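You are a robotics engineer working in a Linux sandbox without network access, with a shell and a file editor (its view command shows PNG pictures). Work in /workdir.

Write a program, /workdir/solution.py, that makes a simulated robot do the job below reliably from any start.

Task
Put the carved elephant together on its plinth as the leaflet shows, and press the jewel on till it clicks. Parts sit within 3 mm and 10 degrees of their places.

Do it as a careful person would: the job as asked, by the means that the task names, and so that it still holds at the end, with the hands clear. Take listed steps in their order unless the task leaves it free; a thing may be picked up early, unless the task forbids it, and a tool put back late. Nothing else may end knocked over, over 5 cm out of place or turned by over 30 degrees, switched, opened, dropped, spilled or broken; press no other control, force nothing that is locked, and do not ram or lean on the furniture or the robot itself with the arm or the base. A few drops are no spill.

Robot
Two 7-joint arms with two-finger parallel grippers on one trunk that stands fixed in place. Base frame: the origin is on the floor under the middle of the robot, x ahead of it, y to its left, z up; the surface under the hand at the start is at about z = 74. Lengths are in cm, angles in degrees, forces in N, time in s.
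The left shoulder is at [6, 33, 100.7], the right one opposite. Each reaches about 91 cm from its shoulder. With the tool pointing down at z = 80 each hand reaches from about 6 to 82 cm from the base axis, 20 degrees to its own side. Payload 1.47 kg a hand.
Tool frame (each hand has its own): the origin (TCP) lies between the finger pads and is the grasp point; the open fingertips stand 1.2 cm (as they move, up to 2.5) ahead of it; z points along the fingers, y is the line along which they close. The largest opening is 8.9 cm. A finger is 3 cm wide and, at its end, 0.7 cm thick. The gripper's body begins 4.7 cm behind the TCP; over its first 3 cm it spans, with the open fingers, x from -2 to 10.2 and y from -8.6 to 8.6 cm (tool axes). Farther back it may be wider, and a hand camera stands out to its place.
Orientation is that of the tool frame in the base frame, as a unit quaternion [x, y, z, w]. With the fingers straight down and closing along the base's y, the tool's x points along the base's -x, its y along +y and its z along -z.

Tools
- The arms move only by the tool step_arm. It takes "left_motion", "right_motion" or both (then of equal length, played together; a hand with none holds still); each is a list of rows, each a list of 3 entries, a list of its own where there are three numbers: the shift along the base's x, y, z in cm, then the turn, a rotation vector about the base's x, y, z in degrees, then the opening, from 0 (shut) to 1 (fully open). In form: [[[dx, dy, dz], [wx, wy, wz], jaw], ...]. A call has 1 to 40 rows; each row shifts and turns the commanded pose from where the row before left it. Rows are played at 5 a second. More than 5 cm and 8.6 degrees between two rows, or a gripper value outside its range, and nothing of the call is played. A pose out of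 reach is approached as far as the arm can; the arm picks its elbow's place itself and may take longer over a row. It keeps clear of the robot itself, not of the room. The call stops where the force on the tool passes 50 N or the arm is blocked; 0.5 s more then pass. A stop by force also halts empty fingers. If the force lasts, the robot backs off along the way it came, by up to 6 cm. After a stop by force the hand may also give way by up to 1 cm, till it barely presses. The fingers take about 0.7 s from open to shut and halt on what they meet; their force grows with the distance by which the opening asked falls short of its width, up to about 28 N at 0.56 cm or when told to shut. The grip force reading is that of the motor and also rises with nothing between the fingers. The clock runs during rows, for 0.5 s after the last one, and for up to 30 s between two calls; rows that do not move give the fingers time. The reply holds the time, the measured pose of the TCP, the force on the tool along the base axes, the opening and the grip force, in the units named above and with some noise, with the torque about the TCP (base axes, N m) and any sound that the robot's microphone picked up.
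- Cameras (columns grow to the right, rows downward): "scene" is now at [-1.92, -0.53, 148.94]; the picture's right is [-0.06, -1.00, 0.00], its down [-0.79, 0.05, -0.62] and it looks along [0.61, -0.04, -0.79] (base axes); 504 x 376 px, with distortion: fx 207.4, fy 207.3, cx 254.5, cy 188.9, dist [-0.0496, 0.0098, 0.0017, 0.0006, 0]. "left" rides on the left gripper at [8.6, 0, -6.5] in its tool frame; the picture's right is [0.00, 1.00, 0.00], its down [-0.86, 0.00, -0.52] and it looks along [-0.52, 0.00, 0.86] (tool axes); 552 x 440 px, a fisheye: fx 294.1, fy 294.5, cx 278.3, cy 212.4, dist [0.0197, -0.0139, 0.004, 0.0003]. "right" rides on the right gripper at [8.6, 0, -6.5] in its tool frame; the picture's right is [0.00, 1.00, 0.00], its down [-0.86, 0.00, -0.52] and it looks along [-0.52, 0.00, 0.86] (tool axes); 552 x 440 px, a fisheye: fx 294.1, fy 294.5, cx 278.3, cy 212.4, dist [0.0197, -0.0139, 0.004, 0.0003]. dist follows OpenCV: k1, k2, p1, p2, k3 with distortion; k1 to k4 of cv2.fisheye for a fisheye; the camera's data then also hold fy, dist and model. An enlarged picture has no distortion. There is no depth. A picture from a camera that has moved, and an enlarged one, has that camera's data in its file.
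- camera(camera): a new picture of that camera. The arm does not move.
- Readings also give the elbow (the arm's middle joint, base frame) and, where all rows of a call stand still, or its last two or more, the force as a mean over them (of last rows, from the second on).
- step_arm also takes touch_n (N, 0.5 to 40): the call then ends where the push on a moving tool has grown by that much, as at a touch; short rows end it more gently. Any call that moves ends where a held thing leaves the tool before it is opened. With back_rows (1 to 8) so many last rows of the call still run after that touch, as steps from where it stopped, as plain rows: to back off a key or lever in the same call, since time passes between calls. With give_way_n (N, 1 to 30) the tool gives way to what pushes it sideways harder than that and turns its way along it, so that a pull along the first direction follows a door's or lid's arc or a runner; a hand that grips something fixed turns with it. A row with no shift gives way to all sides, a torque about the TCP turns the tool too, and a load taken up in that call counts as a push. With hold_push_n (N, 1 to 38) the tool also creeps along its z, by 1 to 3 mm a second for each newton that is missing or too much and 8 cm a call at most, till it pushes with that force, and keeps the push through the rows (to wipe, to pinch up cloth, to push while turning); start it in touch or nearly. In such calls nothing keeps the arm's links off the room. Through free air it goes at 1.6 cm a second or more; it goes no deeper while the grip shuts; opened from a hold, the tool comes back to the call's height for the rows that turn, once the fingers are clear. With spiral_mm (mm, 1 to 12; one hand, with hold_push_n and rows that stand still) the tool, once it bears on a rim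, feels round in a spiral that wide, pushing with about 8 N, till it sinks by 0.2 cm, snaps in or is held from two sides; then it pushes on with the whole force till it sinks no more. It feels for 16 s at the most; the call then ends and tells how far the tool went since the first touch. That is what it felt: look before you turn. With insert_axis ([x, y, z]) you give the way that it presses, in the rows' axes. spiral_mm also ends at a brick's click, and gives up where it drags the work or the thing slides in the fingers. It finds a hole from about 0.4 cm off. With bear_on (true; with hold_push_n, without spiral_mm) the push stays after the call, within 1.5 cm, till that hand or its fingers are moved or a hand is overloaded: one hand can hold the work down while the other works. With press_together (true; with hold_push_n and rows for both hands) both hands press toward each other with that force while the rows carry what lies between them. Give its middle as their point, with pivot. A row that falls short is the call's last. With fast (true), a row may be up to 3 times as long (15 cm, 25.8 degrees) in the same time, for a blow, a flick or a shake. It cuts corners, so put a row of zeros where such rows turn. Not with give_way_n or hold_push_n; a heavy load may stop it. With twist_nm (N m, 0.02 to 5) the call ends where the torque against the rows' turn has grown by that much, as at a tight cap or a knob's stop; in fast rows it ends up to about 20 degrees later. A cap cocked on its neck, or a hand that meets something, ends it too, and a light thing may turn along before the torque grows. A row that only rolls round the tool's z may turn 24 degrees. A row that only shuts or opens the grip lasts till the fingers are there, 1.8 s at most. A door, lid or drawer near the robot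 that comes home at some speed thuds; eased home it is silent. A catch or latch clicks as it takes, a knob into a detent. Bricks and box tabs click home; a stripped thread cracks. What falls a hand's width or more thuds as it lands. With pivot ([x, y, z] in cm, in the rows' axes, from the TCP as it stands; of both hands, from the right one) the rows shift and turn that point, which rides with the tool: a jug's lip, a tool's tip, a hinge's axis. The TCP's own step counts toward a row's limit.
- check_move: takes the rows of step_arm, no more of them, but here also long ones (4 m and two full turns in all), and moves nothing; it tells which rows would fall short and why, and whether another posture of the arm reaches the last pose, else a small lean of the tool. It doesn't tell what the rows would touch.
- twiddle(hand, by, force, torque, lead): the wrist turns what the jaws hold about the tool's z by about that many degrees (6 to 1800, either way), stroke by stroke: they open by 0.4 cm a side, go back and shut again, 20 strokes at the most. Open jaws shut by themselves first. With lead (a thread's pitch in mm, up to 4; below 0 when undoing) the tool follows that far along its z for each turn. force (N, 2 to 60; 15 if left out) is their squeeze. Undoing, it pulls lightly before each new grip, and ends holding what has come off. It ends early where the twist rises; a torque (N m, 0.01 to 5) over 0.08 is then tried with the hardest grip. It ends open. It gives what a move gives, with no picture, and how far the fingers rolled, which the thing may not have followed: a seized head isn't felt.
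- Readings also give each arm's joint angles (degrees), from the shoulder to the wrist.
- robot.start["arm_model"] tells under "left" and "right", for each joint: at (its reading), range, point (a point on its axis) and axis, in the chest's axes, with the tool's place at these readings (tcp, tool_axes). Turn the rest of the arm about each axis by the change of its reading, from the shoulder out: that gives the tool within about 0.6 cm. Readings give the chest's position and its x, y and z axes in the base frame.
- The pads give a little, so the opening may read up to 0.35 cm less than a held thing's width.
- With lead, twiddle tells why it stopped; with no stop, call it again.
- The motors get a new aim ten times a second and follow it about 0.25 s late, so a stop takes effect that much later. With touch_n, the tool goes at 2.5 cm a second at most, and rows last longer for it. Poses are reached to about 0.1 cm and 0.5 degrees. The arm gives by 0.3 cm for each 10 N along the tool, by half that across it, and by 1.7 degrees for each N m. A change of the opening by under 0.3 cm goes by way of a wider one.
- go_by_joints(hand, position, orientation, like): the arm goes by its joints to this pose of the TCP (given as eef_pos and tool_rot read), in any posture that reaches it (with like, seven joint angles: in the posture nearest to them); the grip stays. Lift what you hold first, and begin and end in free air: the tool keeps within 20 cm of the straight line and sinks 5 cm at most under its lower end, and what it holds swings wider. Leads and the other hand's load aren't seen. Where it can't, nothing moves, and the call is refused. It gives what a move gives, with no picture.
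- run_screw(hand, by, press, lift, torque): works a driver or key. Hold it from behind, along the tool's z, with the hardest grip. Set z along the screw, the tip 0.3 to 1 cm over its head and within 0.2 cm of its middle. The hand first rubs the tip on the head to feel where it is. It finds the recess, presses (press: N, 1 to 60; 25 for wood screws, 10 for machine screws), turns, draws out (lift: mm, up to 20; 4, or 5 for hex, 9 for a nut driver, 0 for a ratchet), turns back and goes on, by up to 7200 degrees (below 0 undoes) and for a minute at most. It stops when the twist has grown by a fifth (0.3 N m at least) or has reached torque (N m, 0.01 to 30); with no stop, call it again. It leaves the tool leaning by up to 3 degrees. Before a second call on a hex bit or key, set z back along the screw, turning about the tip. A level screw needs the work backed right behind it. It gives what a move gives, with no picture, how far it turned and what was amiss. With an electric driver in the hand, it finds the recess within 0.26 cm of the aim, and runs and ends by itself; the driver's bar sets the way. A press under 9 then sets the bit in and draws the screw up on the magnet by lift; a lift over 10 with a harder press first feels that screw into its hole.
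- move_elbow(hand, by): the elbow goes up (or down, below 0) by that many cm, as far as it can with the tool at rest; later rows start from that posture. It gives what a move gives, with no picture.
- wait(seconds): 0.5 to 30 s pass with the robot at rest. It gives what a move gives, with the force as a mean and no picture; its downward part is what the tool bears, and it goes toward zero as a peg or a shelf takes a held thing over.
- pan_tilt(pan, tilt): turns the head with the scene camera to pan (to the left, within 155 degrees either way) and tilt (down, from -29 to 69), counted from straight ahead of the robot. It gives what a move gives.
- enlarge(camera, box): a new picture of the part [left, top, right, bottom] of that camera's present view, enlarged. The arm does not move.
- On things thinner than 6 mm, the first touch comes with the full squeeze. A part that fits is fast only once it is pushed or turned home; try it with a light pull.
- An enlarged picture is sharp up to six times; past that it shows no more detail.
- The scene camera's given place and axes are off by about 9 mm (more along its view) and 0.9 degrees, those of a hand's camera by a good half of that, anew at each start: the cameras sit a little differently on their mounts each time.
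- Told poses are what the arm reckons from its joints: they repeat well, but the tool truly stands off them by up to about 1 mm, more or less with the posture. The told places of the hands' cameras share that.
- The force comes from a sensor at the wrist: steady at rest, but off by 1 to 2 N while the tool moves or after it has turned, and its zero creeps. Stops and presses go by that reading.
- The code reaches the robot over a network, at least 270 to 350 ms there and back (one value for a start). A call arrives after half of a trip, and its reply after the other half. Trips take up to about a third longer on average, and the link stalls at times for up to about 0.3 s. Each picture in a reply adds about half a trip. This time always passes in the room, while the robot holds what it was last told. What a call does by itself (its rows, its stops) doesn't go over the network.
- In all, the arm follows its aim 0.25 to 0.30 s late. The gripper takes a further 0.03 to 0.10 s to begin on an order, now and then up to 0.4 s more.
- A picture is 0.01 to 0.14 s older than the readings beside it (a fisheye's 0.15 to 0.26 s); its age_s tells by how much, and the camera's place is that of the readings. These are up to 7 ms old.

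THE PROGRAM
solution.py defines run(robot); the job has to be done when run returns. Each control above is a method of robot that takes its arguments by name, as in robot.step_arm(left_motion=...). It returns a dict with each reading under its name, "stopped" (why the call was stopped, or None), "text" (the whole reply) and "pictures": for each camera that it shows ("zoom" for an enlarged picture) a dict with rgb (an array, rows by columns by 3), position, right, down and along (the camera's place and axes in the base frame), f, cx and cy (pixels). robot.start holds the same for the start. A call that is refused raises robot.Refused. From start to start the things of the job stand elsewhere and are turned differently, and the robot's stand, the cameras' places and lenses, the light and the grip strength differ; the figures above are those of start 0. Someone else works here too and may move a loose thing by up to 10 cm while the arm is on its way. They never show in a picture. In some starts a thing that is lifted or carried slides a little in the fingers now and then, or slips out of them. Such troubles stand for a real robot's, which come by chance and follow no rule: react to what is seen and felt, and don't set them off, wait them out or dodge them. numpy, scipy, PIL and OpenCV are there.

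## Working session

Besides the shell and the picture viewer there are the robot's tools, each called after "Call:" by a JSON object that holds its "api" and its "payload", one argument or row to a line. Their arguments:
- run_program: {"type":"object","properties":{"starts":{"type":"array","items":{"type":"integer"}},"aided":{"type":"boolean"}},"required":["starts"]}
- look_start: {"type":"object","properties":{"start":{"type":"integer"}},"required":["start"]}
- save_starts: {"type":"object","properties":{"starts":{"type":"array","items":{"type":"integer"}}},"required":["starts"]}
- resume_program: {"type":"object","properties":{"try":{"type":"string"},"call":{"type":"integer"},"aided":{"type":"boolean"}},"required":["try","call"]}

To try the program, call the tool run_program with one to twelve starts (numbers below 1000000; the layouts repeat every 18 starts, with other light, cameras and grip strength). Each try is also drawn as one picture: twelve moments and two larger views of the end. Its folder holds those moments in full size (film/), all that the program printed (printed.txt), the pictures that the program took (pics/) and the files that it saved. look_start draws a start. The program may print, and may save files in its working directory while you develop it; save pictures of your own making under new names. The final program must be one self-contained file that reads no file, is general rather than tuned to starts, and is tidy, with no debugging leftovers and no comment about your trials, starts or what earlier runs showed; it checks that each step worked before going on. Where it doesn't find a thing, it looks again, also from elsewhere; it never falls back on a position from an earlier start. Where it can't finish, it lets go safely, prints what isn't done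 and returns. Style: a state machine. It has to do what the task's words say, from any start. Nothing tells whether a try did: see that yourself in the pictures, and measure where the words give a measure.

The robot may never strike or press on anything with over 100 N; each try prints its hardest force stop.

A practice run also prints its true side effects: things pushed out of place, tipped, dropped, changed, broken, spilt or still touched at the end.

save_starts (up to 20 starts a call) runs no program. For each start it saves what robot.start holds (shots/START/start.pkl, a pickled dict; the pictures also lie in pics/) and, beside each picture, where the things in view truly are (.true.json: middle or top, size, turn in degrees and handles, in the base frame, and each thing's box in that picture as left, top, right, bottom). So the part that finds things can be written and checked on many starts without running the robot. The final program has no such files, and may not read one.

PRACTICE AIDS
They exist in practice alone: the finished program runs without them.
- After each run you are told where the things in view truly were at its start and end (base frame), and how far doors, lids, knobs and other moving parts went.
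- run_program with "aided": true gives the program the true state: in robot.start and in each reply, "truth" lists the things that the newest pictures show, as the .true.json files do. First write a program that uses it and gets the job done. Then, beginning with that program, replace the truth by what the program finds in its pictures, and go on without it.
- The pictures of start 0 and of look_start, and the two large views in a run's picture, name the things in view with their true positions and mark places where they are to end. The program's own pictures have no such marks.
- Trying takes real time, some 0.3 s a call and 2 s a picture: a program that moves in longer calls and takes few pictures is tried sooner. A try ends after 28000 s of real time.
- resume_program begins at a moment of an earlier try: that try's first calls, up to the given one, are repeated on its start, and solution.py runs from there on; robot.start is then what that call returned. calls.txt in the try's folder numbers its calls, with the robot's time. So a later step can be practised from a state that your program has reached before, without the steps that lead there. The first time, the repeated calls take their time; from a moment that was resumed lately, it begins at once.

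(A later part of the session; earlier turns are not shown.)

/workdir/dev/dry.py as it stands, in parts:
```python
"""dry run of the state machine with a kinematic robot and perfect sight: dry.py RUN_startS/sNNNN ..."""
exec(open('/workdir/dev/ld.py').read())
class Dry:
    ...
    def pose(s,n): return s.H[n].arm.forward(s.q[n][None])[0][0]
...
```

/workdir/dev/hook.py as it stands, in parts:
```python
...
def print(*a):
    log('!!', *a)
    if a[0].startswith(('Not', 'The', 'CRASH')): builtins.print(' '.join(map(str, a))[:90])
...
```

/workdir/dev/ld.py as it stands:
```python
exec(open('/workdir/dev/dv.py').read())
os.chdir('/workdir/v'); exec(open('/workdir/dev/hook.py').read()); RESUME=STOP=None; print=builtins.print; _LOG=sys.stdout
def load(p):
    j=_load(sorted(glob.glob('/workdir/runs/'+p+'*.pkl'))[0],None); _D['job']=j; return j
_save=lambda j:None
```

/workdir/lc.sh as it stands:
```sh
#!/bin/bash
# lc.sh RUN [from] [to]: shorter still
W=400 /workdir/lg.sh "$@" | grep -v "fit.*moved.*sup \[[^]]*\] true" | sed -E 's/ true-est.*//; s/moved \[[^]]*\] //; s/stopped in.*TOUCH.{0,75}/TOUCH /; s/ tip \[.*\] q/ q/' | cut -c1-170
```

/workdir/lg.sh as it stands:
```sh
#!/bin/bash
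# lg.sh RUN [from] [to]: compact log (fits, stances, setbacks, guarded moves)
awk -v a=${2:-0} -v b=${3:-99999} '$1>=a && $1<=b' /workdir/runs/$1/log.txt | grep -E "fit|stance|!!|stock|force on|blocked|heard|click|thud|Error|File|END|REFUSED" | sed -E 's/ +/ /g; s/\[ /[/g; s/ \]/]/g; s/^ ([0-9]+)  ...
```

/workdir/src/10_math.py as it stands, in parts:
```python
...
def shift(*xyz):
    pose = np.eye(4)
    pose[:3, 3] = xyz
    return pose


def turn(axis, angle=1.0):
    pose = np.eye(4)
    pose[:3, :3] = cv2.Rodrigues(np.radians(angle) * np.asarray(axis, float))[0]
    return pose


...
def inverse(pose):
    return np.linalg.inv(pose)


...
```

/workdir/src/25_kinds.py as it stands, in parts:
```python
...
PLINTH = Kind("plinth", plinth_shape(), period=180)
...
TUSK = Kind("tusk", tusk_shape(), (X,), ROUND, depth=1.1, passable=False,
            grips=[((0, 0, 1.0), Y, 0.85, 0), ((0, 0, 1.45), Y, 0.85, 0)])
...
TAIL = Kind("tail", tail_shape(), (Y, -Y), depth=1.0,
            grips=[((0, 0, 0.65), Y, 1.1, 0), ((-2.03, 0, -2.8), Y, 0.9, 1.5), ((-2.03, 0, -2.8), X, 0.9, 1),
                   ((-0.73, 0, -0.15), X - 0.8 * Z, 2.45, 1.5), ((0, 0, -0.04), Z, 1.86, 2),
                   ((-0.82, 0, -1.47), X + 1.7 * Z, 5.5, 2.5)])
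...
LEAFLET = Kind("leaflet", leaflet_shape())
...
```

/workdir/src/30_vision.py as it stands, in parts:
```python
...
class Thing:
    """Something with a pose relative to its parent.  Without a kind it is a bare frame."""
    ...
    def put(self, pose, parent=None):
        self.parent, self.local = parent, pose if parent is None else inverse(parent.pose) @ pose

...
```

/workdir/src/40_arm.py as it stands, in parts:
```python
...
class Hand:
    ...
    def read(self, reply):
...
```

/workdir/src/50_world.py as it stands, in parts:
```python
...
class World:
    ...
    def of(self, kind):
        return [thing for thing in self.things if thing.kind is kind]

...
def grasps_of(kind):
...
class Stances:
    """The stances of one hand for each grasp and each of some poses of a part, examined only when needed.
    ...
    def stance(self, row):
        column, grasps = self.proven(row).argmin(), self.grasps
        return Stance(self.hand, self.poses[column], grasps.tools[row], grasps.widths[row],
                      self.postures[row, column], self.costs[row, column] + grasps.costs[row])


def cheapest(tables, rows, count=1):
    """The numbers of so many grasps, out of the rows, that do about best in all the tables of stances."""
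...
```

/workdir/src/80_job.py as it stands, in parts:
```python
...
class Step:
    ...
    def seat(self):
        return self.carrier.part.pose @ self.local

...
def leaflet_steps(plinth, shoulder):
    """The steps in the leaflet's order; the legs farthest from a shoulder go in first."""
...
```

View /workdir/runs/019_start1/film.png

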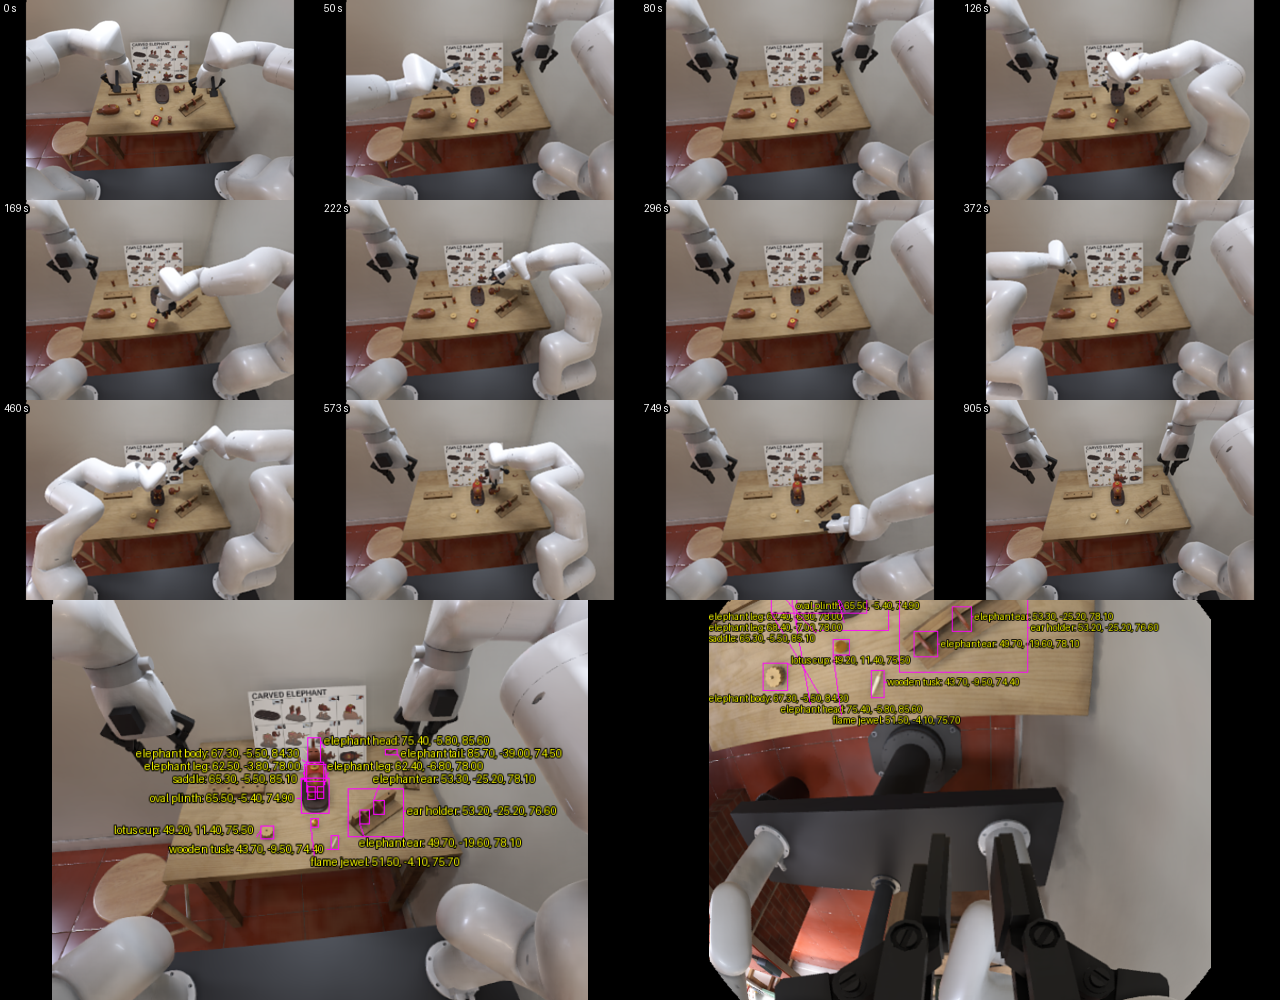

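```bash
cd /workdir; export OMP_NUM_THREADS=1 OPENBLAS_NUM_THREADS=1; cat tools/lay2.py; python3 tools/lay2.py | cut -c1-260
```

```text
import json,glob,pickle,cv2,numpy as np
A={}
for s in range(18):
    T={}
    for c in ('scene','left','right'):
        for t in json.load(open(f'shots/{s}/pics/000_{c}.true.json'))['things']:
            T[(t['name'],tuple(t['centre']))]=t
    for k in sorted(T): t=T[k]; A.setdefault(t['name'],[]).append(f"{s}:({t['centre'][0]:.0f},{t['centre'][1]:.0f}"+(f",{t['yaw']:.0f}" if t['name'][-3:] not in('leg','cup','wel') else '')+(f",t{t['tilt']},z{t['centre'][2]}" if 'tail' in t['name'] else '')+")")
    st=pickle.load(open(f'shots/{s}/start.pkl','rb'))
    print(s,[(c,p['rgb'].shape[:2],p['f']) for c,p in st['pictures'].items()],st['pictures']['scene']['position'])
for k,v in A.items():
    if 'ear' in k and 'holder' not in k: continue
    print(k,' '.join(v))
0 [('scene', (376, 504), 207.4), ('right', (440, 552), 294.1), ('left', (440, 552), 294.1)] [ -1.92  -0.53 148.94]
1 [('scene', (376, 504), 263.3), ('right', (440, 552), 294.1), ('left', (440, 552), 294.1)] [ -1.78  -0.38 149.12]
2 [('scene', (376, 504), 237.4), ('right', (440, 552), 294.1), ('left', (440, 552), 294.1)] [ -2.39  -1.99 148.66]
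3 [('scene', (376, 504), 279.2), ('right', (440, 552), 294.1), ('left', (440, 552), 294.1)] [ -2.06  -1.04 148.83]
4 [('scene', (376, 504), 208.8), ('right', (440, 552), 294.1), ('left', (440, 552), 294.1)] [ -1.65  -0.67 149.31]
5 [('scene', (376, 504), 260.1), ('right', (440, 552), 294.1), ('left', (440, 552), 294.1)] [ -0.76   0.22 150.74]
6 [('scene', (376, 504), 228.2), ('right', (440, 552), 294.1), ('left', (440, 552), 294.1)] [ -2.34  -0.5  148.43]
7 [('scene', (376, 504), 229.4), ('right', (440, 552), 294.1), ('left', (440, 552), 294.1)] [ -2.45  -0.78 148.34]
8 [('scene', (376, 504), 264.9), ('right', (440, 552), 294.1), ('left', (440, 552), 294.1)] [ -1.9    0.27 148.95]
9 [('scene', (376, 504), 254.2), ('right', (440, 552), 294.1), ('left', (440, 552), 294.1)] [ -2.27  -1.78 147.33]
10 [('scene', (376, 504), 224.7), ('right', (440, 552), 294.1), ('left', (440, 552), 294.1)] [-1.8100e+00 -3.0000e-02  1.4905e+02]
11 [('scene', (376, 504), 250.1), ('right', (440, 552), 294.1), ('left', (440, 552), 294.1)] [ -2.27  -1.26 148.62]
12 [('scene', (376, 504), 242.1), ('right', (440, 552), 294.1), ('left', (440, 552), 294.1)] [ -2.23   0.6  148.57]
13 [('scene', (376, 504), 230.6), ('right', (440, 552), 294.1), ('left', (440, 552), 294.1)] [-2.2300e+00  1.0000e-02  1.4855e+02]
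14 [('scene', (376, 504), 256.3), ('right', (440, 552), 294.1), ('left', (440, 552), 294.1)] [ -2.    -0.26 148.81]
15 [('scene', (376, 504), 244.1), ('right', (440, 552), 294.1), ('left', (440, 552), 294.1)] [ -1.82  -1.38 149.2 ]
16 [('scene', (376, 504), 246.5), ('right', (440, 552), 294.1), ('left', (440, 552), 294.1)] [ -1.95  -0.51 148.89]
17 [('scene', (376, 504), 268.0), ('right', (440, 552), 294.1), ('left', (440, 552), 294.1)] [ -2.13   0.19 148.67]
ear holder 0:(56,-32,-101) 1:(53,-25,-58) 2:(44,-35,-83) 3:(47,-30,-68) 4:(61,-34,-86) 5:(62,-42,-86) 6:(48,-37,-83) 7:(46,-38,-97) 8:(40,-23,-94) 9:(39,-38,-106) 13:(40,-23,-76) 14:(53,-28,-75) 15:(62,-39,-77) 16:(59,-31,-90) 17:(46,-33,-91)
elephant body 0:(49,24,111) 1:(52,30,93) 2:(51,11,92) 3:(46,19,-14) 4:(62,24,-105) 5:(52,-4,-85) 6:(50,12,-91) 7:(45,8,77) 8:(36,31,160) 9:(36,15,119) 10:(54,31,69) 11:(42,18,145) 12:(59,38,-177) 13:(46,27,-14) 14:(51,33,-153) 15:(62,16,-89) 16:(54,32,95) 17:(
elephant head 0:(68,-27,-102) 1:(68,-18,-82) 2:(61,-29,-78) 3:(66,-26,-129) 4:(74,-22,-104) 5:(74,-36,-112) 6:(62,-31,-89) 7:(57,-32,-101) 8:(62,-22,-92) 9:(53,-30,-85) 10:(70,-18,-64) 11:(66,-35,-82) 12:(59,-23,-77) 13:(62,-19,-97) 14:(66,-26,-116) 15:(77,-27
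elephant leg 0:(56,12) 0:(59,16) 0:(61,11) 0:(63,-14) 1:(42,-8) 1:(57,17) 1:(60,11) 1:(79,27) 2:(40,13) 2:(42,4) 2:(51,25) 2:(72,11) 3:(42,-5) 3:(53,7) 3:(82,29) 3:(84,34) 4:(47,18) 4:(47,23) 4:(66,11) 4:(80,36) 5:(61,9) 5:(62,-6) 5:(69,-4) 5:(88,15) 6:(35,13)
elephant tail 0:(64,-9,-76,t90,z74.5) 1:(86,-39,45,t90,z74.5) 2:(37,-47,178,t90,z74.5) 3:(60,-47,69,t90,z74.5) 4:(69,-11,179,t100,z75.1) 5:(63,-27,137,t90,z74.5) 6:(64,-12,141,t90,z74.5) 7:(72,-37,49,t90,z74.5) 8:(30,-37,-66,t90,z74.5) 9:(34,-44,-44,t77,z75.2)
flame jewel 0:(46,3) 1:(52,-4) 2:(34,-32) 3:(51,-10) 4:(52,-24) 5:(70,-51) 6:(38,-34) 7:(31,-17) 8:(54,-13) 9:(41,-1) 10:(45,-30) 11:(39,6) 12:(65,-23) 13:(49,12) 14:(43,-19) 15:(55,-21) 16:(53,-14) 17:(32,-28)
lotus cup 0:(53,-13) 1:(49,11) 2:(34,-18) 3:(61,11) 4:(50,-18) 5:(47,-37) 6:(34,-14) 7:(58,-2) 8:(63,0) 9:(34,-6) 10:(54,4) 11:(38,-25) 12:(43,25) 13:(52,18) 14:(48,7) 15:(49,13) 16:(47,-13) 17:(34,-15)
oval plinth 0:(61,-2,-1) 1:(66,-5,179) 2:(54,-8,-176) 3:(67,-4,61) 4:(63,-6,-81) 5:(69,-19,21) 6:(46,-4,177) 7:(44,-12,101) 8:(51,0,-71) 9:(50,-9,-99) 10:(68,-1,96) 11:(61,-17,-173) 12:(51,-2,-86) 13:(51,-5,-2) 14:(63,-7,-91) 15:(70,-11,-36) 16:(54,1,-130) 17:
saddle 0:(43,-18,26) 1:(43,-0,-119) 2:(39,-8,5) 3:(60,23,145) 4:(50,-2,55) 5:(61,19,-92) 6:(32,5,-23) 7:(31,0,74) 8:(37,5,-124) 9:(36,-21,12) 10:(46,14,68) 11:(54,6,9) 12:(34,8,125) 13:(36,-2,169) 14:(53,21,-142) 15:(49,-1,-129) 16:(55,18,-156) 17:(40,-2,33)
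wooden tusk 0:(75,-43,-115) 0:(80,-45,-115) 1:(66,-41,-102) 1:(71,-42,-102) 2:(57,-49,-81) 2:(62,-48,-81) 3:(76,-35,-105) 3:(81,-36,-105) 4:(83,-34,-64) 4:(88,-31,-64) 5:(76,-47,-99) 5:(81,-48,-99) 6:(64,-41,-81) 6:(69,-41,-81) 7:(58,-48,-60) 7:(63,-46,-61) 8:
leg holder 10:(65,24,-87) 11:(64,13,-90) 12:(59,23,-90)
```

```bash
cd /workdir; cat sh.py; ./lc.sh 019_start3 350 480 | head -30; ls runs/019_start1/d03[7-9]*; ls runs/019_start1/pics | sed -n '1,3p'; ls runs/019_start1/pics | wc -l; python3 - <<'E'
import json
for s in range(18):
    T={}
    for c in ('scene','left','right'):
        for t in json.load(open(f'shots/{s}/pics/000_{c}.true.json'))['things']:
            T[(t['name'],tuple(t['centre']))]=t
    print(s,[(t['name'][-6:],round(t['centre'][0]),round(t['centre'][1]),round(t['yaw'])) for k,t in sorted(T.items()) if t['name'][-4:] in('tusk','inth','tail')])
E
```

```text
#!/usr/bin/env python3
# sh.py RUN scale call... : montage of overlay sheets -> v/a.png
import sys,glob,cv2,numpy as np
run,sc=sys.argv[1],float(sys.argv[2]); ims=[]
for c in sys.argv[3:]:
    for f in sorted(glob.glob('/workdir/runs/%s/d%04d_*.jpg'%(run,int(c)))):
        im=cv2.imread(f); cv2.putText(im,f.split('/')[-1][1:-4],(3,30),0,.5,(255,255,255),1); ims.append(cv2.resize(im,None,fx=sc,fy=sc,interpolation=cv2.INTER_AREA))
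W=max(1340,max(i.shape[1] for i in ims)); M=np.zeros((4000,W,3),np.uint8); x=y=h=w=0
for i in ims:
    if x+i.shape[1]>W: x=0; y+=h; h=0
    M[y:y+i.shape[0],x:x+i.shape[1]]=i; x+=i.shape[1]+4; h=max(h,i.shape[0]+3); w=max(w,x)
cv2.imwrite('/workdir/v/a.png',M[:y+h,:w])
358 stance right cost .5 tilt 15 q [13. 53. -2. 69. -9. 70. 144.]
368 stance right cost .4 tilt 15 q [23. 53. 7. 60. 3. 54. -36.]
373 fit head [s,r] doubt .126 sup [.87 1.] ref [.85 .84] err [.06 7.5 .32]
384 fit head [s,r,l,l] doubt .044 sup [.89 1.] ref [.84 .8] err [.07 2.46 .46]
388 fit head [l,r] doubt .083 sup [.85 1.] ref [.86 .18] err [.07 .02 .3]
395 fit head [r,s] doubt .101 sup [.9 1.] ref [.79 .64] err [.07 .02 .45]
409 stance right cost 11.0 tilt 14 q [-1. 58. -7. 60. 22. 61. -90.]
419 stance right cost 11.0 tilt 14 q [-1. 58. -7. 60. 22. 61. -90.]
423 step r [50.22 -1.52 76.91] F [.2,.2,.4] w .8 rows 20 {touch_n: 3} TOUCH 
429 stance right cost 4.2 tilt 2 q [22. 29. 15. 115. -14. 36. -132.]
435 step r [49.05 -1.49 76.56] F [.4,-.1,.6] w 1.71 rows 15 {touch_n: 3.5} TOUCH 
439 stance right cost 1.4 tilt 60 q [35. 44. 3. 88. -105. 30. 42.]
443 fit tusk [r] doubt .181 sup [.7 .94] ref [.83 .41] err [4.96 2.59 .79]
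452 fit tusk [r,l,l] doubt .067 sup [.92 .93] ref [.9 .82] err [.08 2.05 .28]
456 fit tusk [l,r] doubt .088 sup [.85 .79] ref [.91 .73] err [.04 .03 .65]
464 fit tusk [r,r] doubt .053 sup [.91 .82] ref [.93 .9] err [.05 .05 6.09]
477 !! right tusk: neither hand can get at the part
runs/019_start1/d0379_locate_tusk.jpg
runs/019_start1/d0383_approach_tusk.jpg
runs/019_start1/d0389_route_tusk.jpg
runs/019_start1/d0395_route_tusk.jpg
000_left.json
000_left.png
000_right.json
496
0 [('t tail', 64, -9, -76), ('plinth', 61, -2, -1), ('n tusk', 75, -43, -115), ('n tusk', 80, -45, -115)]
1 [('t tail', 86, -39, 45), ('plinth', 66, -5, 179), ('n tusk', 66, -41, -102), ('n tusk', 71, -42, -102)]
2 [('t tail', 37, -47, 178), ('plinth', 54, -8, -176), ('n tusk', 57, -49, -81), ('n tusk', 62, -48, -81)]
3 [('t tail', 60, -47, 69), ('plinth', 67, -4, 61), ('n tusk', 76, -35, -105), ('n tusk', 81, -36, -105)]
4 [('t tail', 69, -11, 179), ('plinth', 63, -6, -81), ('n tusk', 83, -34, -64), ('n tusk', 88, -31, -64)]
5 [('t tail', 63, -27, 137), ('plinth', 69, -19, 21), ('n tusk', 76, -47, -99), ('n tusk', 81, -48, -99)]
6 [('t tail', 64, -12, 141), ('plinth', 46, -4, 177), ('n tusk', 64, -41, -81), ('n tusk', 69, -41, -81)]
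7 [('t tail', 72, -37, 49), ('plinth', 44, -12, 101), ('n tusk', 58, -48, -60), ('n tusk', 63, -46, -61)]
8 [('t tail', 30, -37, -66), ('plinth', 51, 0, -71), ('n tusk', 50, -40, -101), ('n tusk', 55, -41, -101)]
9 [('t tail', 34, -44, -44), ('plinth', 50, -9, -99), ('n tusk', 55, -52, -77), ('n tusk', 60, -50, -77)]
10 [('t tail', 64, -32, -12), ('plinth', 68, -1, 96), ('n tusk', 80, -37, -67), ('n tusk', 84, -35, -67)]
11 [('t tail', 60, -30, 92), ('plinth', 61, -17, -173), ('n tusk', 72, -48, -73), ('n tusk', 77, -47, -73)]
12 [('t tail', 54, -18, -33), ('plinth', 51, -2, -86), ('n tusk', 69, -35, -115), ('n tusk', 74, -37, -115)]
13 [('t tail', 58, -12, -109), ('plinth', 51, -5, -2), ('n tusk', 65, -39, -52), ('n tusk', 69, -36, -52)]
14 [('t tail', 66, -48, -135), ('plinth', 63, -7, -91), ('n tusk', 74, -38, -89), ('n tusk', 79, -38, -89)]
15 [('t tail', 53, -28, -143), ('plinth', 70, -11, -36), ('n tusk', 84, -38, -75), ('n tusk', 88, -37, -75)]
16 [('t tail', 44, -41, -42), ('plinth', 54, 1, -130), ('n tusk', 75, -36, -80), ('n tusk', 80, -36, -80)]
17 [('t tail', 58, -34, -92), ('plinth', 56, -8, 151), ('n tusk', 54, -40, -99), ('n tusk', 59, -41, -99)]
```

```bash
cd /workdir; ./sh.py 019_start1 1 379 383 389; ls runs/019_start1/pics | grep -E "^(37[5-9]|38[0-9])" ; sed -n '1,400p' runs/019_start1/calls.txt | sed -n '376,386p' | cut -c1-150
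```

```text
375_zoom.json
375_zoom.png
379_zoom.json
379_zoom.png
384_zoom.json
384_zoom.png
388_zoom.json
388_zoom.png
389_zoom.json
389_zoom.png
376 678.1 s enlarge
377 681.2 s go_by_joints
378 682.6 s wait
379 683.0 s enlarge
380 689.5 s step_arm
381 691.9 s go_by_joints
382 693.3 s wait
383 693.6 s enlarge
384 695.3 s step_arm
385 699.3 s step_arm
386 705.6 s step_arm
```

View /workdir/v/a.png

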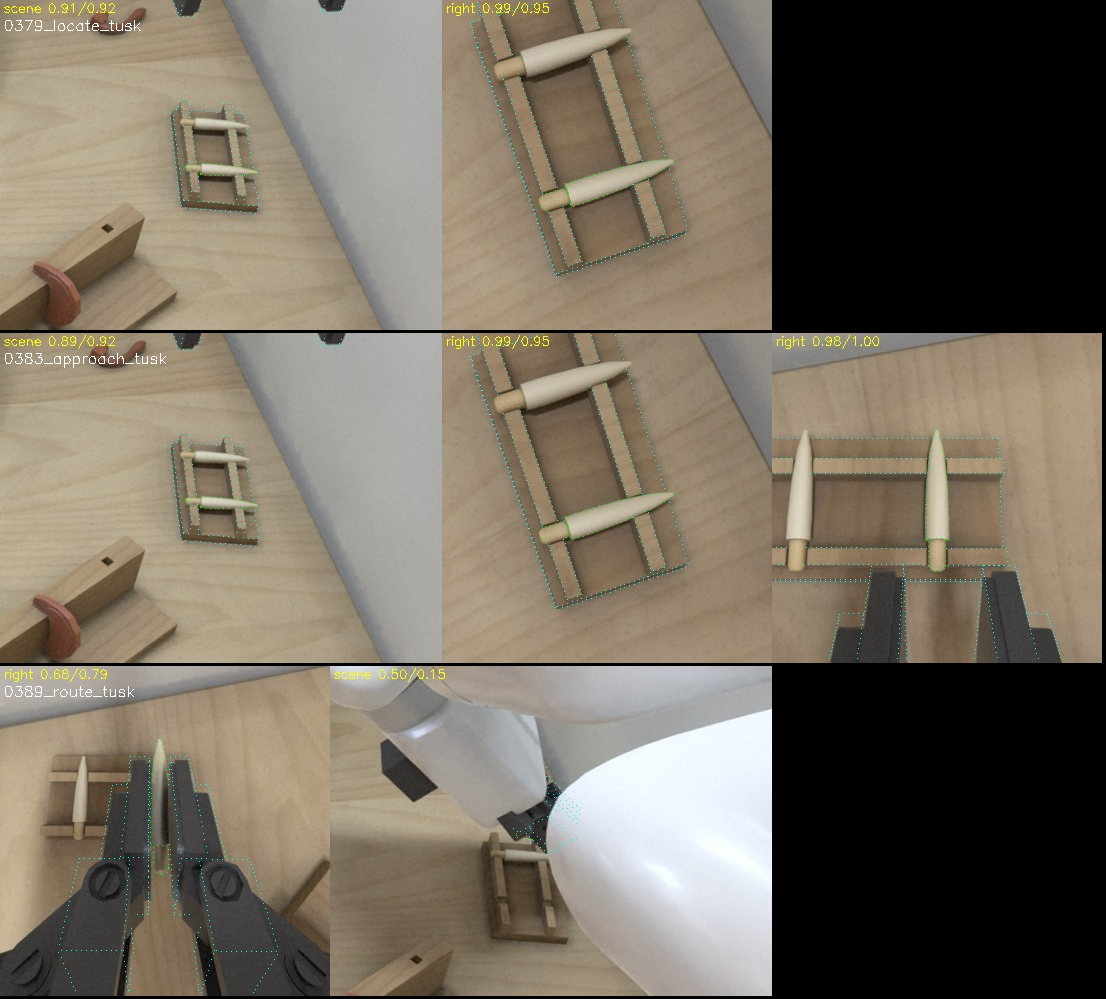

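```bash
cd /workdir; export OMP_NUM_THREADS=1 OPENBLAS_NUM_THREADS=1; cat dev/dv.py | head -20; grep -n -A32 "^class Thing" src/*.py | cut -d- -f3- | cut -c1-140; cat > dev/head_tab.py <<'E'
exec(open('/workdir/dev/ld.py').read())
import time
TB={0:(36,-53.8),1:(36,-48.8),2:(26,-58.8),3:(36,-48.8),4:(41,-48.8),5:(41,-58.8),6:(26,-53.8),7:(26,-58.8),8:(26,-48.8),9:(26,-58.8),10:(36,-48.8),11:(31,-58.8),12:(26,-48.8),13:(31,-48.8),14:(36,-48.8),15:(41,-53.8),16:(36,-48.8),17:(26,-48.8)}
PL={0:(61,-2,-1),1:(66,-5,179),2:(54,-8,-176),3:(67,-4,61),4:(63,-6,-81),5:(69,-19,21),6:(46,-4,177),7:(44,-12,101),8:(51,0,-71),9:(50,-9,-99),10:(68,-1,96),11:(61,-17,-173),12:(51,-2,-86),13:(51,-5,-2),14:(63,-7,-91),15:(70,-11,-36),16:(54,1,-130),17:(56,-8,151)}
j=load('019_start0/s0440_PLAN'); w=j.world
leaf=w.of(LEAFLET)[0]; rel=inverse(w.table.pose)@leaf.pose; z=w.table.pose[2,3]
for s in map(int,sys.argv[1:]):
  for flip in (0,180):
    w.table.local=shift(TB[s][0]+32,TB[s][1]+45,z); leaf.put(w.table.pose@rel)
    yaw=(PL[s][2]+flip+180)%360-180
    pl=Thing(PLINTH,local=shift(*PL[s][:2],z)@turn(Z,yaw)); w.things=[leaf,pl]
    out=[]
    for st in leaflet_steps(pl,np.array([6,33,100.]))[1:]:
        part=Thing(st.kind,local=st.seat)
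        if st.kind in(TUSK,TAIL):
            r=[]
            for h in j.rig.hands:
                T=Stances(w,h,part,grasps_of(st.kind),st.seat@st.kind.spins,st.outlet)
                if st.kind is TUSK:
                    c=cheapest([T],np.arange(len(T.grasps.costs))); r.append(h.name[0]+('%.0f'%T.stance(c[0]).cost if len(c) else '-'))
                else:
                    q=''
                    for g in range(len(TAIL.grips)):
                        c=cheapest([T],np.flatnonzero(T.grasps.grips==g)); q+=('%d'%min(9,T.stance(c[0]).cost) if len(c) else '-')
                    r.append(h.name[0]+q)
            out.append(st.name[0]+':'+' '.join(r))
        st.part=part; w.things.append(part)
    print(s,PL[s][:2],yaw,' | '.join(out),flush=True)
E
(python3 dev/head_tab.py 0 1 2 3 4 5 6 7 8 > v/h1.txt 2>&1 &  python3 dev/head_tab.py 9 10 11 12 13 14 15 16 17 > v/h2.txt 2>&1; wait); cat v/h1.txt v/h2.txt
```

```text
"""dev helpers: load the sources into one namespace"""
import glob,pickle,json,time,sys,re,os
for _f in sorted(glob.glob('/workdir/src/*.py')): exec(compile(open(_f).read(),_f,'exec'))
np.set_printoptions(suppress=True,precision=2,linewidth=200)
def truths(s):
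    T={}
    for c in ('scene','left','right'):
        for t in json.load(open(f'/workdir/shots/{s}/pics/000_{c}.true.json'))['things']: T[(t['name'],tuple(t['centre']))]=t
    return [T[k] for k in sorted(T)]
def told(z):
    P=shift(*z['position']); P[:3,:3]=Rotation.from_matrix(np.array([z['right'],z['down'],z['along']]).T).as_matrix(); return P
def PR(pr):
    P=shift(*pr[0]); P[:3,:3]=pr[1]; return P
def draw(view,things,scene,sc=1,gain=1.5,txt='',spacing=4):
    im=(255*(view.rgb[...,::-1]/255)**(1/gain)).astype(np.uint8); im=cv2.resize(im,None,fx=sc,fy=sc,interpolation=cv2.INTER_AREA if sc<1 else cv2.INTER_CUBIC)
    for t in things:
        o=view.outline(t,scene,spacing/sc)
        for p,c in zip((o.pixels+.5)*sc,o.contrasts): im[int(p[1]),int(p[0])]=(0,255,0) if c.any() else (255,255,0)
    cv2.putText(im,txt,(3,12),0,0.42,(0,255,255),1)
    return im
src/30_vision.py:13:class Thing:
    """Something with a pose relative to its parent.  Without a kind it is a bare frame."""

    def __init__(self, kind=None, local=np.eye(4), parent=None):
        self.kind, self.shape, self.local, self.parent = kind, kind and kind.shape, local, parent

    @property
    def pose(self):
        return self.local if self.parent is None else self.parent.pose @ self.local

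    @property
    def centre(self):
        return apply(self.pose, self.shape.centre)

    def put(self, pose, parent=None):
        self.parent, self.local = parent, pose if parent is None else inverse(parent.pose) @ pose

    def rides_on(self, other):
        return self is other or (self.parent is not None and self.parent.rides_on(other))


@dataclass
class Outline:
    """Sample points on the visible edges of a thing."""
    points: np.ndarray
    pixels: np.ndarray
    normals: np.ndarray
    contrasts: np.ndarray
    edges: np.ndarray
    share: float


def edge_evidence(steps, contrasts):
0 (61, -2) -1 l:l3 r4 | r:l4 r3 | t:l12---4 r12---4
0 (61, -2) 179 l:l2 r3 | r:l3 r2 | t:l24---5 r23---4
1 (66, -5) 179 l:l3 r4 | r:l3 r2 | t:l2----5 r23---6
1 (66, -5) -1 l:l5 r- | r:l- r- | t:l22---4 r12---4
2 (54, -8) -176 l:l4 r4 | r:l4 r3 | t:l23---4 r22---4
2 (54, -8) 4 l:l3 r3 | r:l5 r4 | t:l22---4 r22---4
3 (67, -4) 61 l:l3 r3 | r:l- r- | t:l-----4 r12---4
3 (67, -4) -119 l:l- r3 | r:l4 r3 | t:l-----4 r23---5
4 (63, -6) -81 l:l- r5 | r:l5 r4 | t:l12---3 r22---4
4 (63, -6) 99 l:l3 r4 | r:l3 r5 | t:l24---5 r22---3
5 (69, -19) 21 l:l3 r3 | r:l- r4 | t:l-----6 r12---4
5 (69, -19) -159 l:l7 r3 | r:l4 r3 | t:l-----6 r23----
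6 (46, -4) 177 l:l4 r3 | r:l3 r3 | t:l22---4 r22---4
6 (46, -4) -3 l:l3 r3 | r:l3 r3 | t:l22---5 r23---4
7 (44, -12) 101 l:l4 r3 | r:l3 r3 | t:l3----- r23---3
7 (44, -12) -79 l:l5 r3 | r:l6 r5 | t:l22---4 r23---4
8 (51, 0) -71 l:l3 r3 | r:l4 r4 | t:l22---4 r22---5
8 (51, 0) 109 l:l3 r4 | r:l3 r4 | t:l22---4 r22---3
9 (50, -9) -99 l:l5 r3 | r:l6 r3 | t:l22---3 r22---4
9 (50, -9) 81 l:l3 r3 | r:l3 r3 | t:l24---- r22---4
10 (68, -1) 96 l:l3 r3 | r:l3 r- | t:l2----5 r22---3
10 (68, -1) -84 l:l- r4 | r:l4 r4 | t:l12---3 r24---4
11 (61, -17) -173 l:l7 r3 | r:l4 r3 | t:l-----6 r23----
11 (61, -17) 7 l:l4 r3 | r:l- r- | t:l44---5 r22---4
12 (51, -2) -86 l:l4 r3 | r:l5 r4 | t:l12---4 r22---4
12 (51, -2) 94 l:l3 r5 | r:l3 r3 | t:l22---4 r22---4
13 (51, -5) -2 l:l3 r3 | r:l3 r3 | t:l22---5 r12---4
13 (51, -5) 178 l:l3 r3 | r:l3 r3 | t:l22---4 r22---4
14 (63, -7) -91 l:l- r4 | r:l5 r4 | t:l22---3 r22---4
14 (63, -7) 89 l:l3 r3 | r:l3 r5 | t:l25---5 r22---3
15 (70, -11) -36 l:l- r- | r:l- r3 | t:l13---4 r22---3
15 (70, -11) 144 l:l3 r3 | r:l3 r4 | t:l3----- r24---4
16 (54, 1) -130 l:l3 r3 | r:l4 r4 | t:l22---3 r22---5
16 (54, 1) 50 l:l2 r4 | r:l3 r3 | t:l23---3 r12---4
17 (56, -8) 151 l:l3 r4 | r:l3 r3 | t:l24---- r22---4
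17 (56, -8) -29 l:l- r- | r:l4 r4 | t:l12---4 r22---4
```

```bash
cd /workdir; export OMP_NUM_THREADS=1 OPENBLAS_NUM_THREADS=1; cat dev/ed.py; cat dev/dry.py; cat dev/hook.py
```

```text
def ed(path, *pairs):
    p='/workdir/'+path; s=open(p).read()
    for a,b in zip(pairs[::2],pairs[1::2]):
        assert s.count(a)==1,(path,s.count(a),a[:80]); s=s.replace(a,b)
    open(p,'w').write(s)
def between(path,a,b,new):
    p='/workdir/'+path; s=open(p).read(); assert s.count(a)==1,(s.count(a),a); i=s.index(a); j=s.index(b,i+len(a)) if b else len(s)
    open(p,'w').write(s[:i]+new+s[j:])
"""dry run of the state machine with a kinematic robot and perfect sight: dry.py RUN_startS/sNNNN ..."""
exec(open('/workdir/dev/ld.py').read())
class Dry:
    class Refused(Exception): pass
    def __init__(s,job): s.job=job; s.start={}; s.q={h.name:h.posture.copy() for h in job.rig.hands}; s.w={h.name:h.width for h in job.rig.hands}; s.H={h.name:h for h in job.rig.hands}; s.clock=0; s.pics=0
    def pose(s,n): return s.H[n].arm.forward(s.q[n][None])[0][0]
    def reply(s,stopped=None):
        r=dict(stopped=stopped,text='heard: snap',clock=s.clock)
        for n in s.q: P=s.pose(n); r.update({n+'_eef_pos':P[:3,3],n+'_tool_rot':Rotation.from_matrix(P[:3,:3]).as_quat(),n+'_joint angles':s.q[n],n+'_contact_force':[0,0,0],n+'_width':round(s.w[n],2)})
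        return r
    def wait(s,seconds): s.clock+=.9; return s.reply()
    def go_by_joints(s,hand,position,orientation,like): s.clock+=1.2+np.abs(s.q[hand]-like).max()/55; s.q[hand]=np.array(like); return s.reply()
    def enlarge(s,camera,box):
        c=s.job.eyes.head if camera=='scene' else s.H[camera].camera; P=c.carrier.pose@c.mount; s.pics+=1
        return dict(pictures=dict(zoom=dict(rgb=np.zeros((c.size[1],c.size[0],3),np.uint8),f=c.focal*.7,cx=c.centre[0],cy=c.centre[1],position=P[:3,3],right=P[:3,0],down=P[:3,1],along=P[:3,2])))
    def step_arm(s,left_motion=None,right_motion=None,**kw):
        n='left' if left_motion else 'right'; rows=left_motion or right_motion; h=s.H[n]; st=s.job.state.name; s.clock+=.9+.2*len(rows)
        d=np.sum([r[0] for r in rows],0); w=np.sum([r[1] for r in rows],0); stop=None; assert len(rows)<=40 and max(length(np.array(r[1])) for r in rows)<8.6
        if kw and h.load and st in('INSERT','SET_DOWN','PRESS'):
            left=s.job.step.error(h.load)[1] if st!='SET_DOWN' else (h.balls()[:-h.bulk]@(0,0,1,-1)).min()-s.job.world.table.pose[2,3]
            if length(d)>left: d=unit(d)*left; stop='touch'
        if length(d)+length(w)>1e-3:
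            P=s.pose(n); G=shifted(about(P[:3,3],turn(w))@P,d); q,c=h.arm.follow(G[None],s.q[n])
            if np.isfinite(c[0]): s.q[n]=q[0]
            else: s.notes.append('short@'+st)
        o=rows[-1][2]*FULL_OPENING; s.w[n]=o if o>0 else s.w[n] if h.load else s.job.stance.width if st in('PICK','HAND_OVER') else 0
        return s.reply(stop)
def match(*a,**k): pass
def support(*a,**k): return 1.,1.
_sheet=lambda *a,**k:None
_look=Eyes.look
def _look2(s,camera,point,radius):
    if _look(s,camera,point,radius): v=s.imagine(camera,camera.lens.pose[:3,3],point,radius); v.camera=camera; return v
Eyes.look=_look2
def dry(p,prep=None):
    global _LOG,print
    job=load(p); _LOG=open('/workdir/v/dry_%s.txt'%p.split('/')[0].split('start')[1],'w'); r=Dry(job); r.notes=[]; job.rig.robot=_Robot(r); t0=time.time(); _D['calls']=0
    print=lambda *a:(log('!!',*a),r.notes.append(' '.join(a)[:70]))
    if prep: prep(job)
    job.run(); T=open(_LOG.name).read()
    builtins.print(p,'sim %.0f calls %d pics %d cpu %.0f'%(r.clock,_D['calls'],r.pics,time.time()-t0),'HO',re.findall(r'HAND_OVER (.*?) \(',T),'SD',re.findall(r'SET_DOWN (.*?) \(',T),r.notes,flush=True)
if 'dry.py' in sys.argv[0]:
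    for p in sys.argv[1:]: dry(p)


# ===================== development hook =====================
import builtins, pickle, time, os, glob, io, traceback, types
cv2.setNumThreads(1)
np.set_printoptions(suppress=True, precision=2, linewidth=220)
_LOG = open('log.txt', 'w'); _D = dict(calls=0, clock=0.0, pic=0, truth={}, job=None, t0=time.time())
def log(*a): builtins.print('%4d %6.1f' % (_D['calls'], _D['clock']), *a, file=_LOG, flush=True)
def print(*a):
    log('!!', *a)
    if a[0].startswith(('Not', 'The', 'CRASH')): builtins.print(' '.join(map(str, a))[:90])
class _Robot:
    def __init__(s, r): s._r = r; s.start = r.start; s.Refused = r.Refused
    def __getattr__(s, name):
        def call(**kw):
            try: r = getattr(s._r, name)(**kw)
            except s._r.Refused as e: log('REFUSED', name, e); raise
            _D['calls'] += 1; _D['clock'] = r.get('clock', _D['clock'])
            if r.get('truth'): _D['truth'] = r['truth']
            h = kw.get('hand') or next((k[:-7] for k in kw if k.endswith('_motion')), None)
            if h:
                heard = [l for l in r['text'].split('\n') if any(w in l for w in ('sound', 'heard', 'click', 'thud'))]
                extra = 'dq %.0f' % np.abs(np.subtract(kw['like'], r[h + '_joint angles'])).max() if 'like' in kw else 'rows %d %s' % (len(kw[h + '_motion']), {k: v for k, v in kw.items() if not k.endswith('_motion')} or '')
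                log('   ', name[:4], h[0], np.array(r[h + '_eef_pos']), 'F', r[h + '_contact_force'], 'w', r[h + '_width'], 'q', np.round(r[h + '_joint angles']).astype(int), extra, (r['stopped'] or '')[:150], *heard)
            return r
        return call
def _draw(view, things, scene, size=330):
    sc = size / view.size[1]; im = cv2.resize((255 * (view.rgb[..., ::-1] / 255) ** .7).astype(np.uint8), None, fx=sc, fy=sc, interpolation=cv2.INTER_AREA)
    for k, t in enumerate(things):
        for p in (view.outline(t, scene, 5 / sc).pixels + .5) * sc: im[int(p[1]), int(p[0])] = (0, 255, 0) if k == 0 else (255, 255, 0)
    cv2.putText(im, '%s %.2f/%.2f' % (view.camera.name, *view.support(things[0], scene)), (3, 12), 0, .42, (0, 255, 255), 1)
    return im
def _sheet(views, things, tag, size=330):
    if not views: return
    job = _D['job']; sc = job.world.scene(); ims = [_draw(v, things + [f for h in job.rig.hands for f in h.fingers], sc, size) for v in views]
    rows = [np.hstack(ims[k:k + 4]) for k in range(0, len(ims), 4)]; w = max(r.shape[1] for r in rows)
    cv2.imwrite('d%04d_%s.jpg' % (_D['calls'], tag), np.vstack([np.pad(r, ((0, 0), (0, w - r.shape[1]), (0, 0))) for r in rows]), [1, 92])
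def _true(t):
    c = [x for x in _D['truth'] or [] if x['name'].endswith(t.kind.name)]
    if not c: return ''
    x = min(c, key=lambda x: length(t.centre - x['centre'])); return 'true-est %s yaw %s/%.0f tilt %s' % (x['centre'] - t.centre, x.get('yaw'), heading(t.pose), x.get('tilt'))
_fit = Study.fit
def _fit2(s, reach):
    before = s.subject.pose; r = _fit(s, reach); job = _D['job']
    log('  fit', s.subject.kind.name, [v.camera.name[0] for v in s.views], 'moved', twist(inverse(before) @ s.subject.pose), 'doubt %.3f' % s.doubt(), 'sup', np.array(s.support(s.subject)),
        *(['ref', np.array(s.support(s.reference)), 'err', np.array(next((t for t in job.steps if t.part is s.subject), job.step).error(s.subject))] if s.reference else []), _true(s.subject))
    _sheet(s.views, [s.subject] + [t for t in s.things if t is not s.subject], job.state.name.lower() + '_' + s.subject.kind.name); return r
Study.fit = _fit2
_stock = Eyes.take_stock
def _stock2(s, views, *a, **k):
    old = list(s.world.things); r = _stock(s, views, *a, **k)
    log('  stock', ', '.join('%s %.2f %s' % (t.kind.name, support(views, t, s.world.scene())[0], t.centre[:2].round()) for t in s.world.things if t not in old), 'MISSING', [k.name for k in s.missing().elements()])
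    _sheet(views, s.world.known(), 'stock', 376); return r
Eyes.take_stock = _stock2
_cal = Eyes.calibrate
def _cal2(s):
    views = _cal(s); w = s.world; _sheet(views[6:], w.of(PLINTH) + w.known(), 'cal')
    log('  cal table', twist(w.table.pose) - [*TABLE_HALF, 0, 0, 0], 'leaflet', twist(w.of(LEAFLET)[0].pose), 'plinth', twist(w.of(PLINTH)[0].pose), _true(w.of(PLINTH)[0]))
    for c in [s.head] + [h.camera for h in w.hands]: log('  lens', c.name, twist(inverse(c.mount) @ c.lens.local), [twist(v.wobble.local)[:3].round(2).tolist() for v in views[6:] if v.camera is c])
Eyes.calibrate = _cal2
def _named(): return {k: v for k, v in globals().items() if isinstance(v, (type, Kind, Shape, types.FunctionType)) and getattr(v, '__module__', None) == __name__}
class _P(pickle.Pickler):
    def persistent_id(s, o):
        if isinstance(o, _Robot): return 'robot'
        if isinstance(o, State): return 'State.' + o.name
        return s.ids.get(id(o))
class _U(pickle.Unpickler):
    def persistent_load(s, n): return s.robot if n == 'robot' else eval(n)
def _save(job):
    if job.state.name in ('PICK', 'APPROACH', 'DONE'): return
    keep = job.study, job.stances; job.stances = {}
    if job.state.name != 'PLAN': job.study = None
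    else:
        for v in job.study.views: v.__dict__.pop('colours', None)
    with open('s%04d_%s.pkl' % (_D['calls'], job.state.name), 'wb') as f:
        p = _P(f); N = _named(); p.ids = {id(v): k for k, v in N.items()}; p.ids.update({id(v.shape): k + '.shape' for k, v in N.items() if isinstance(v, Kind)}); p.dump(job)
    job.study, job.stances = keep
def _load(path, robot):
    u = _U(open(path, 'rb')); u.robot = robot; job = u.load()
    for h in job.rig.hands: h.__dict__.setdefault('trail', [])
    for h in job.rig.hands: h.arm.__dict__.setdefault('refused', [])
    job.__dict__.setdefault('troubles', Counter())
    return job
def _wrap(name):
    f = getattr(Job, name)
    def g(job):
        _D['job'] = job; _save(job); t = time.process_time(); log(name.upper(), job.step.name, '(real %.0f cpu %.0f)' % (time.time() - _D['t0'], t))
        if STOP and (job.step.name, name.upper()) == STOP: return State.DONE
        r = f(job)
        if name in ('plan', 'route') and job.stance: s = job.stance; log('  stance', s.hand.name, 'cost %.1f tilt %.0f' % (s.cost, angle_between(s.tool[:3, 2], -Z)), 'tip', apply(s.grasp, [0, 0, fingertip(s.width)]), 'dir', s.grasp[:3, 2], 'q', s.posture.round())
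        return r
    setattr(Job, name, g)
for _s in State:
    if _s is not State.DONE: _wrap(_s.name.lower())
Job.PATIENCE = 6
def run(robot):
    robot = _Robot(robot)
    try:
        if RESUME: _D['calls'] = int(os.path.basename(RESUME)[1:5]); _load('/workdir/' + RESUME, robot).run()
        else: Job(robot).run()
    except Exception as e: log(traceback.format_exc()); print("CRASH", repr(e))
    log('END real %.0f cpu %.0f' % (time.time() - _D['t0'], time.process_time()))
```

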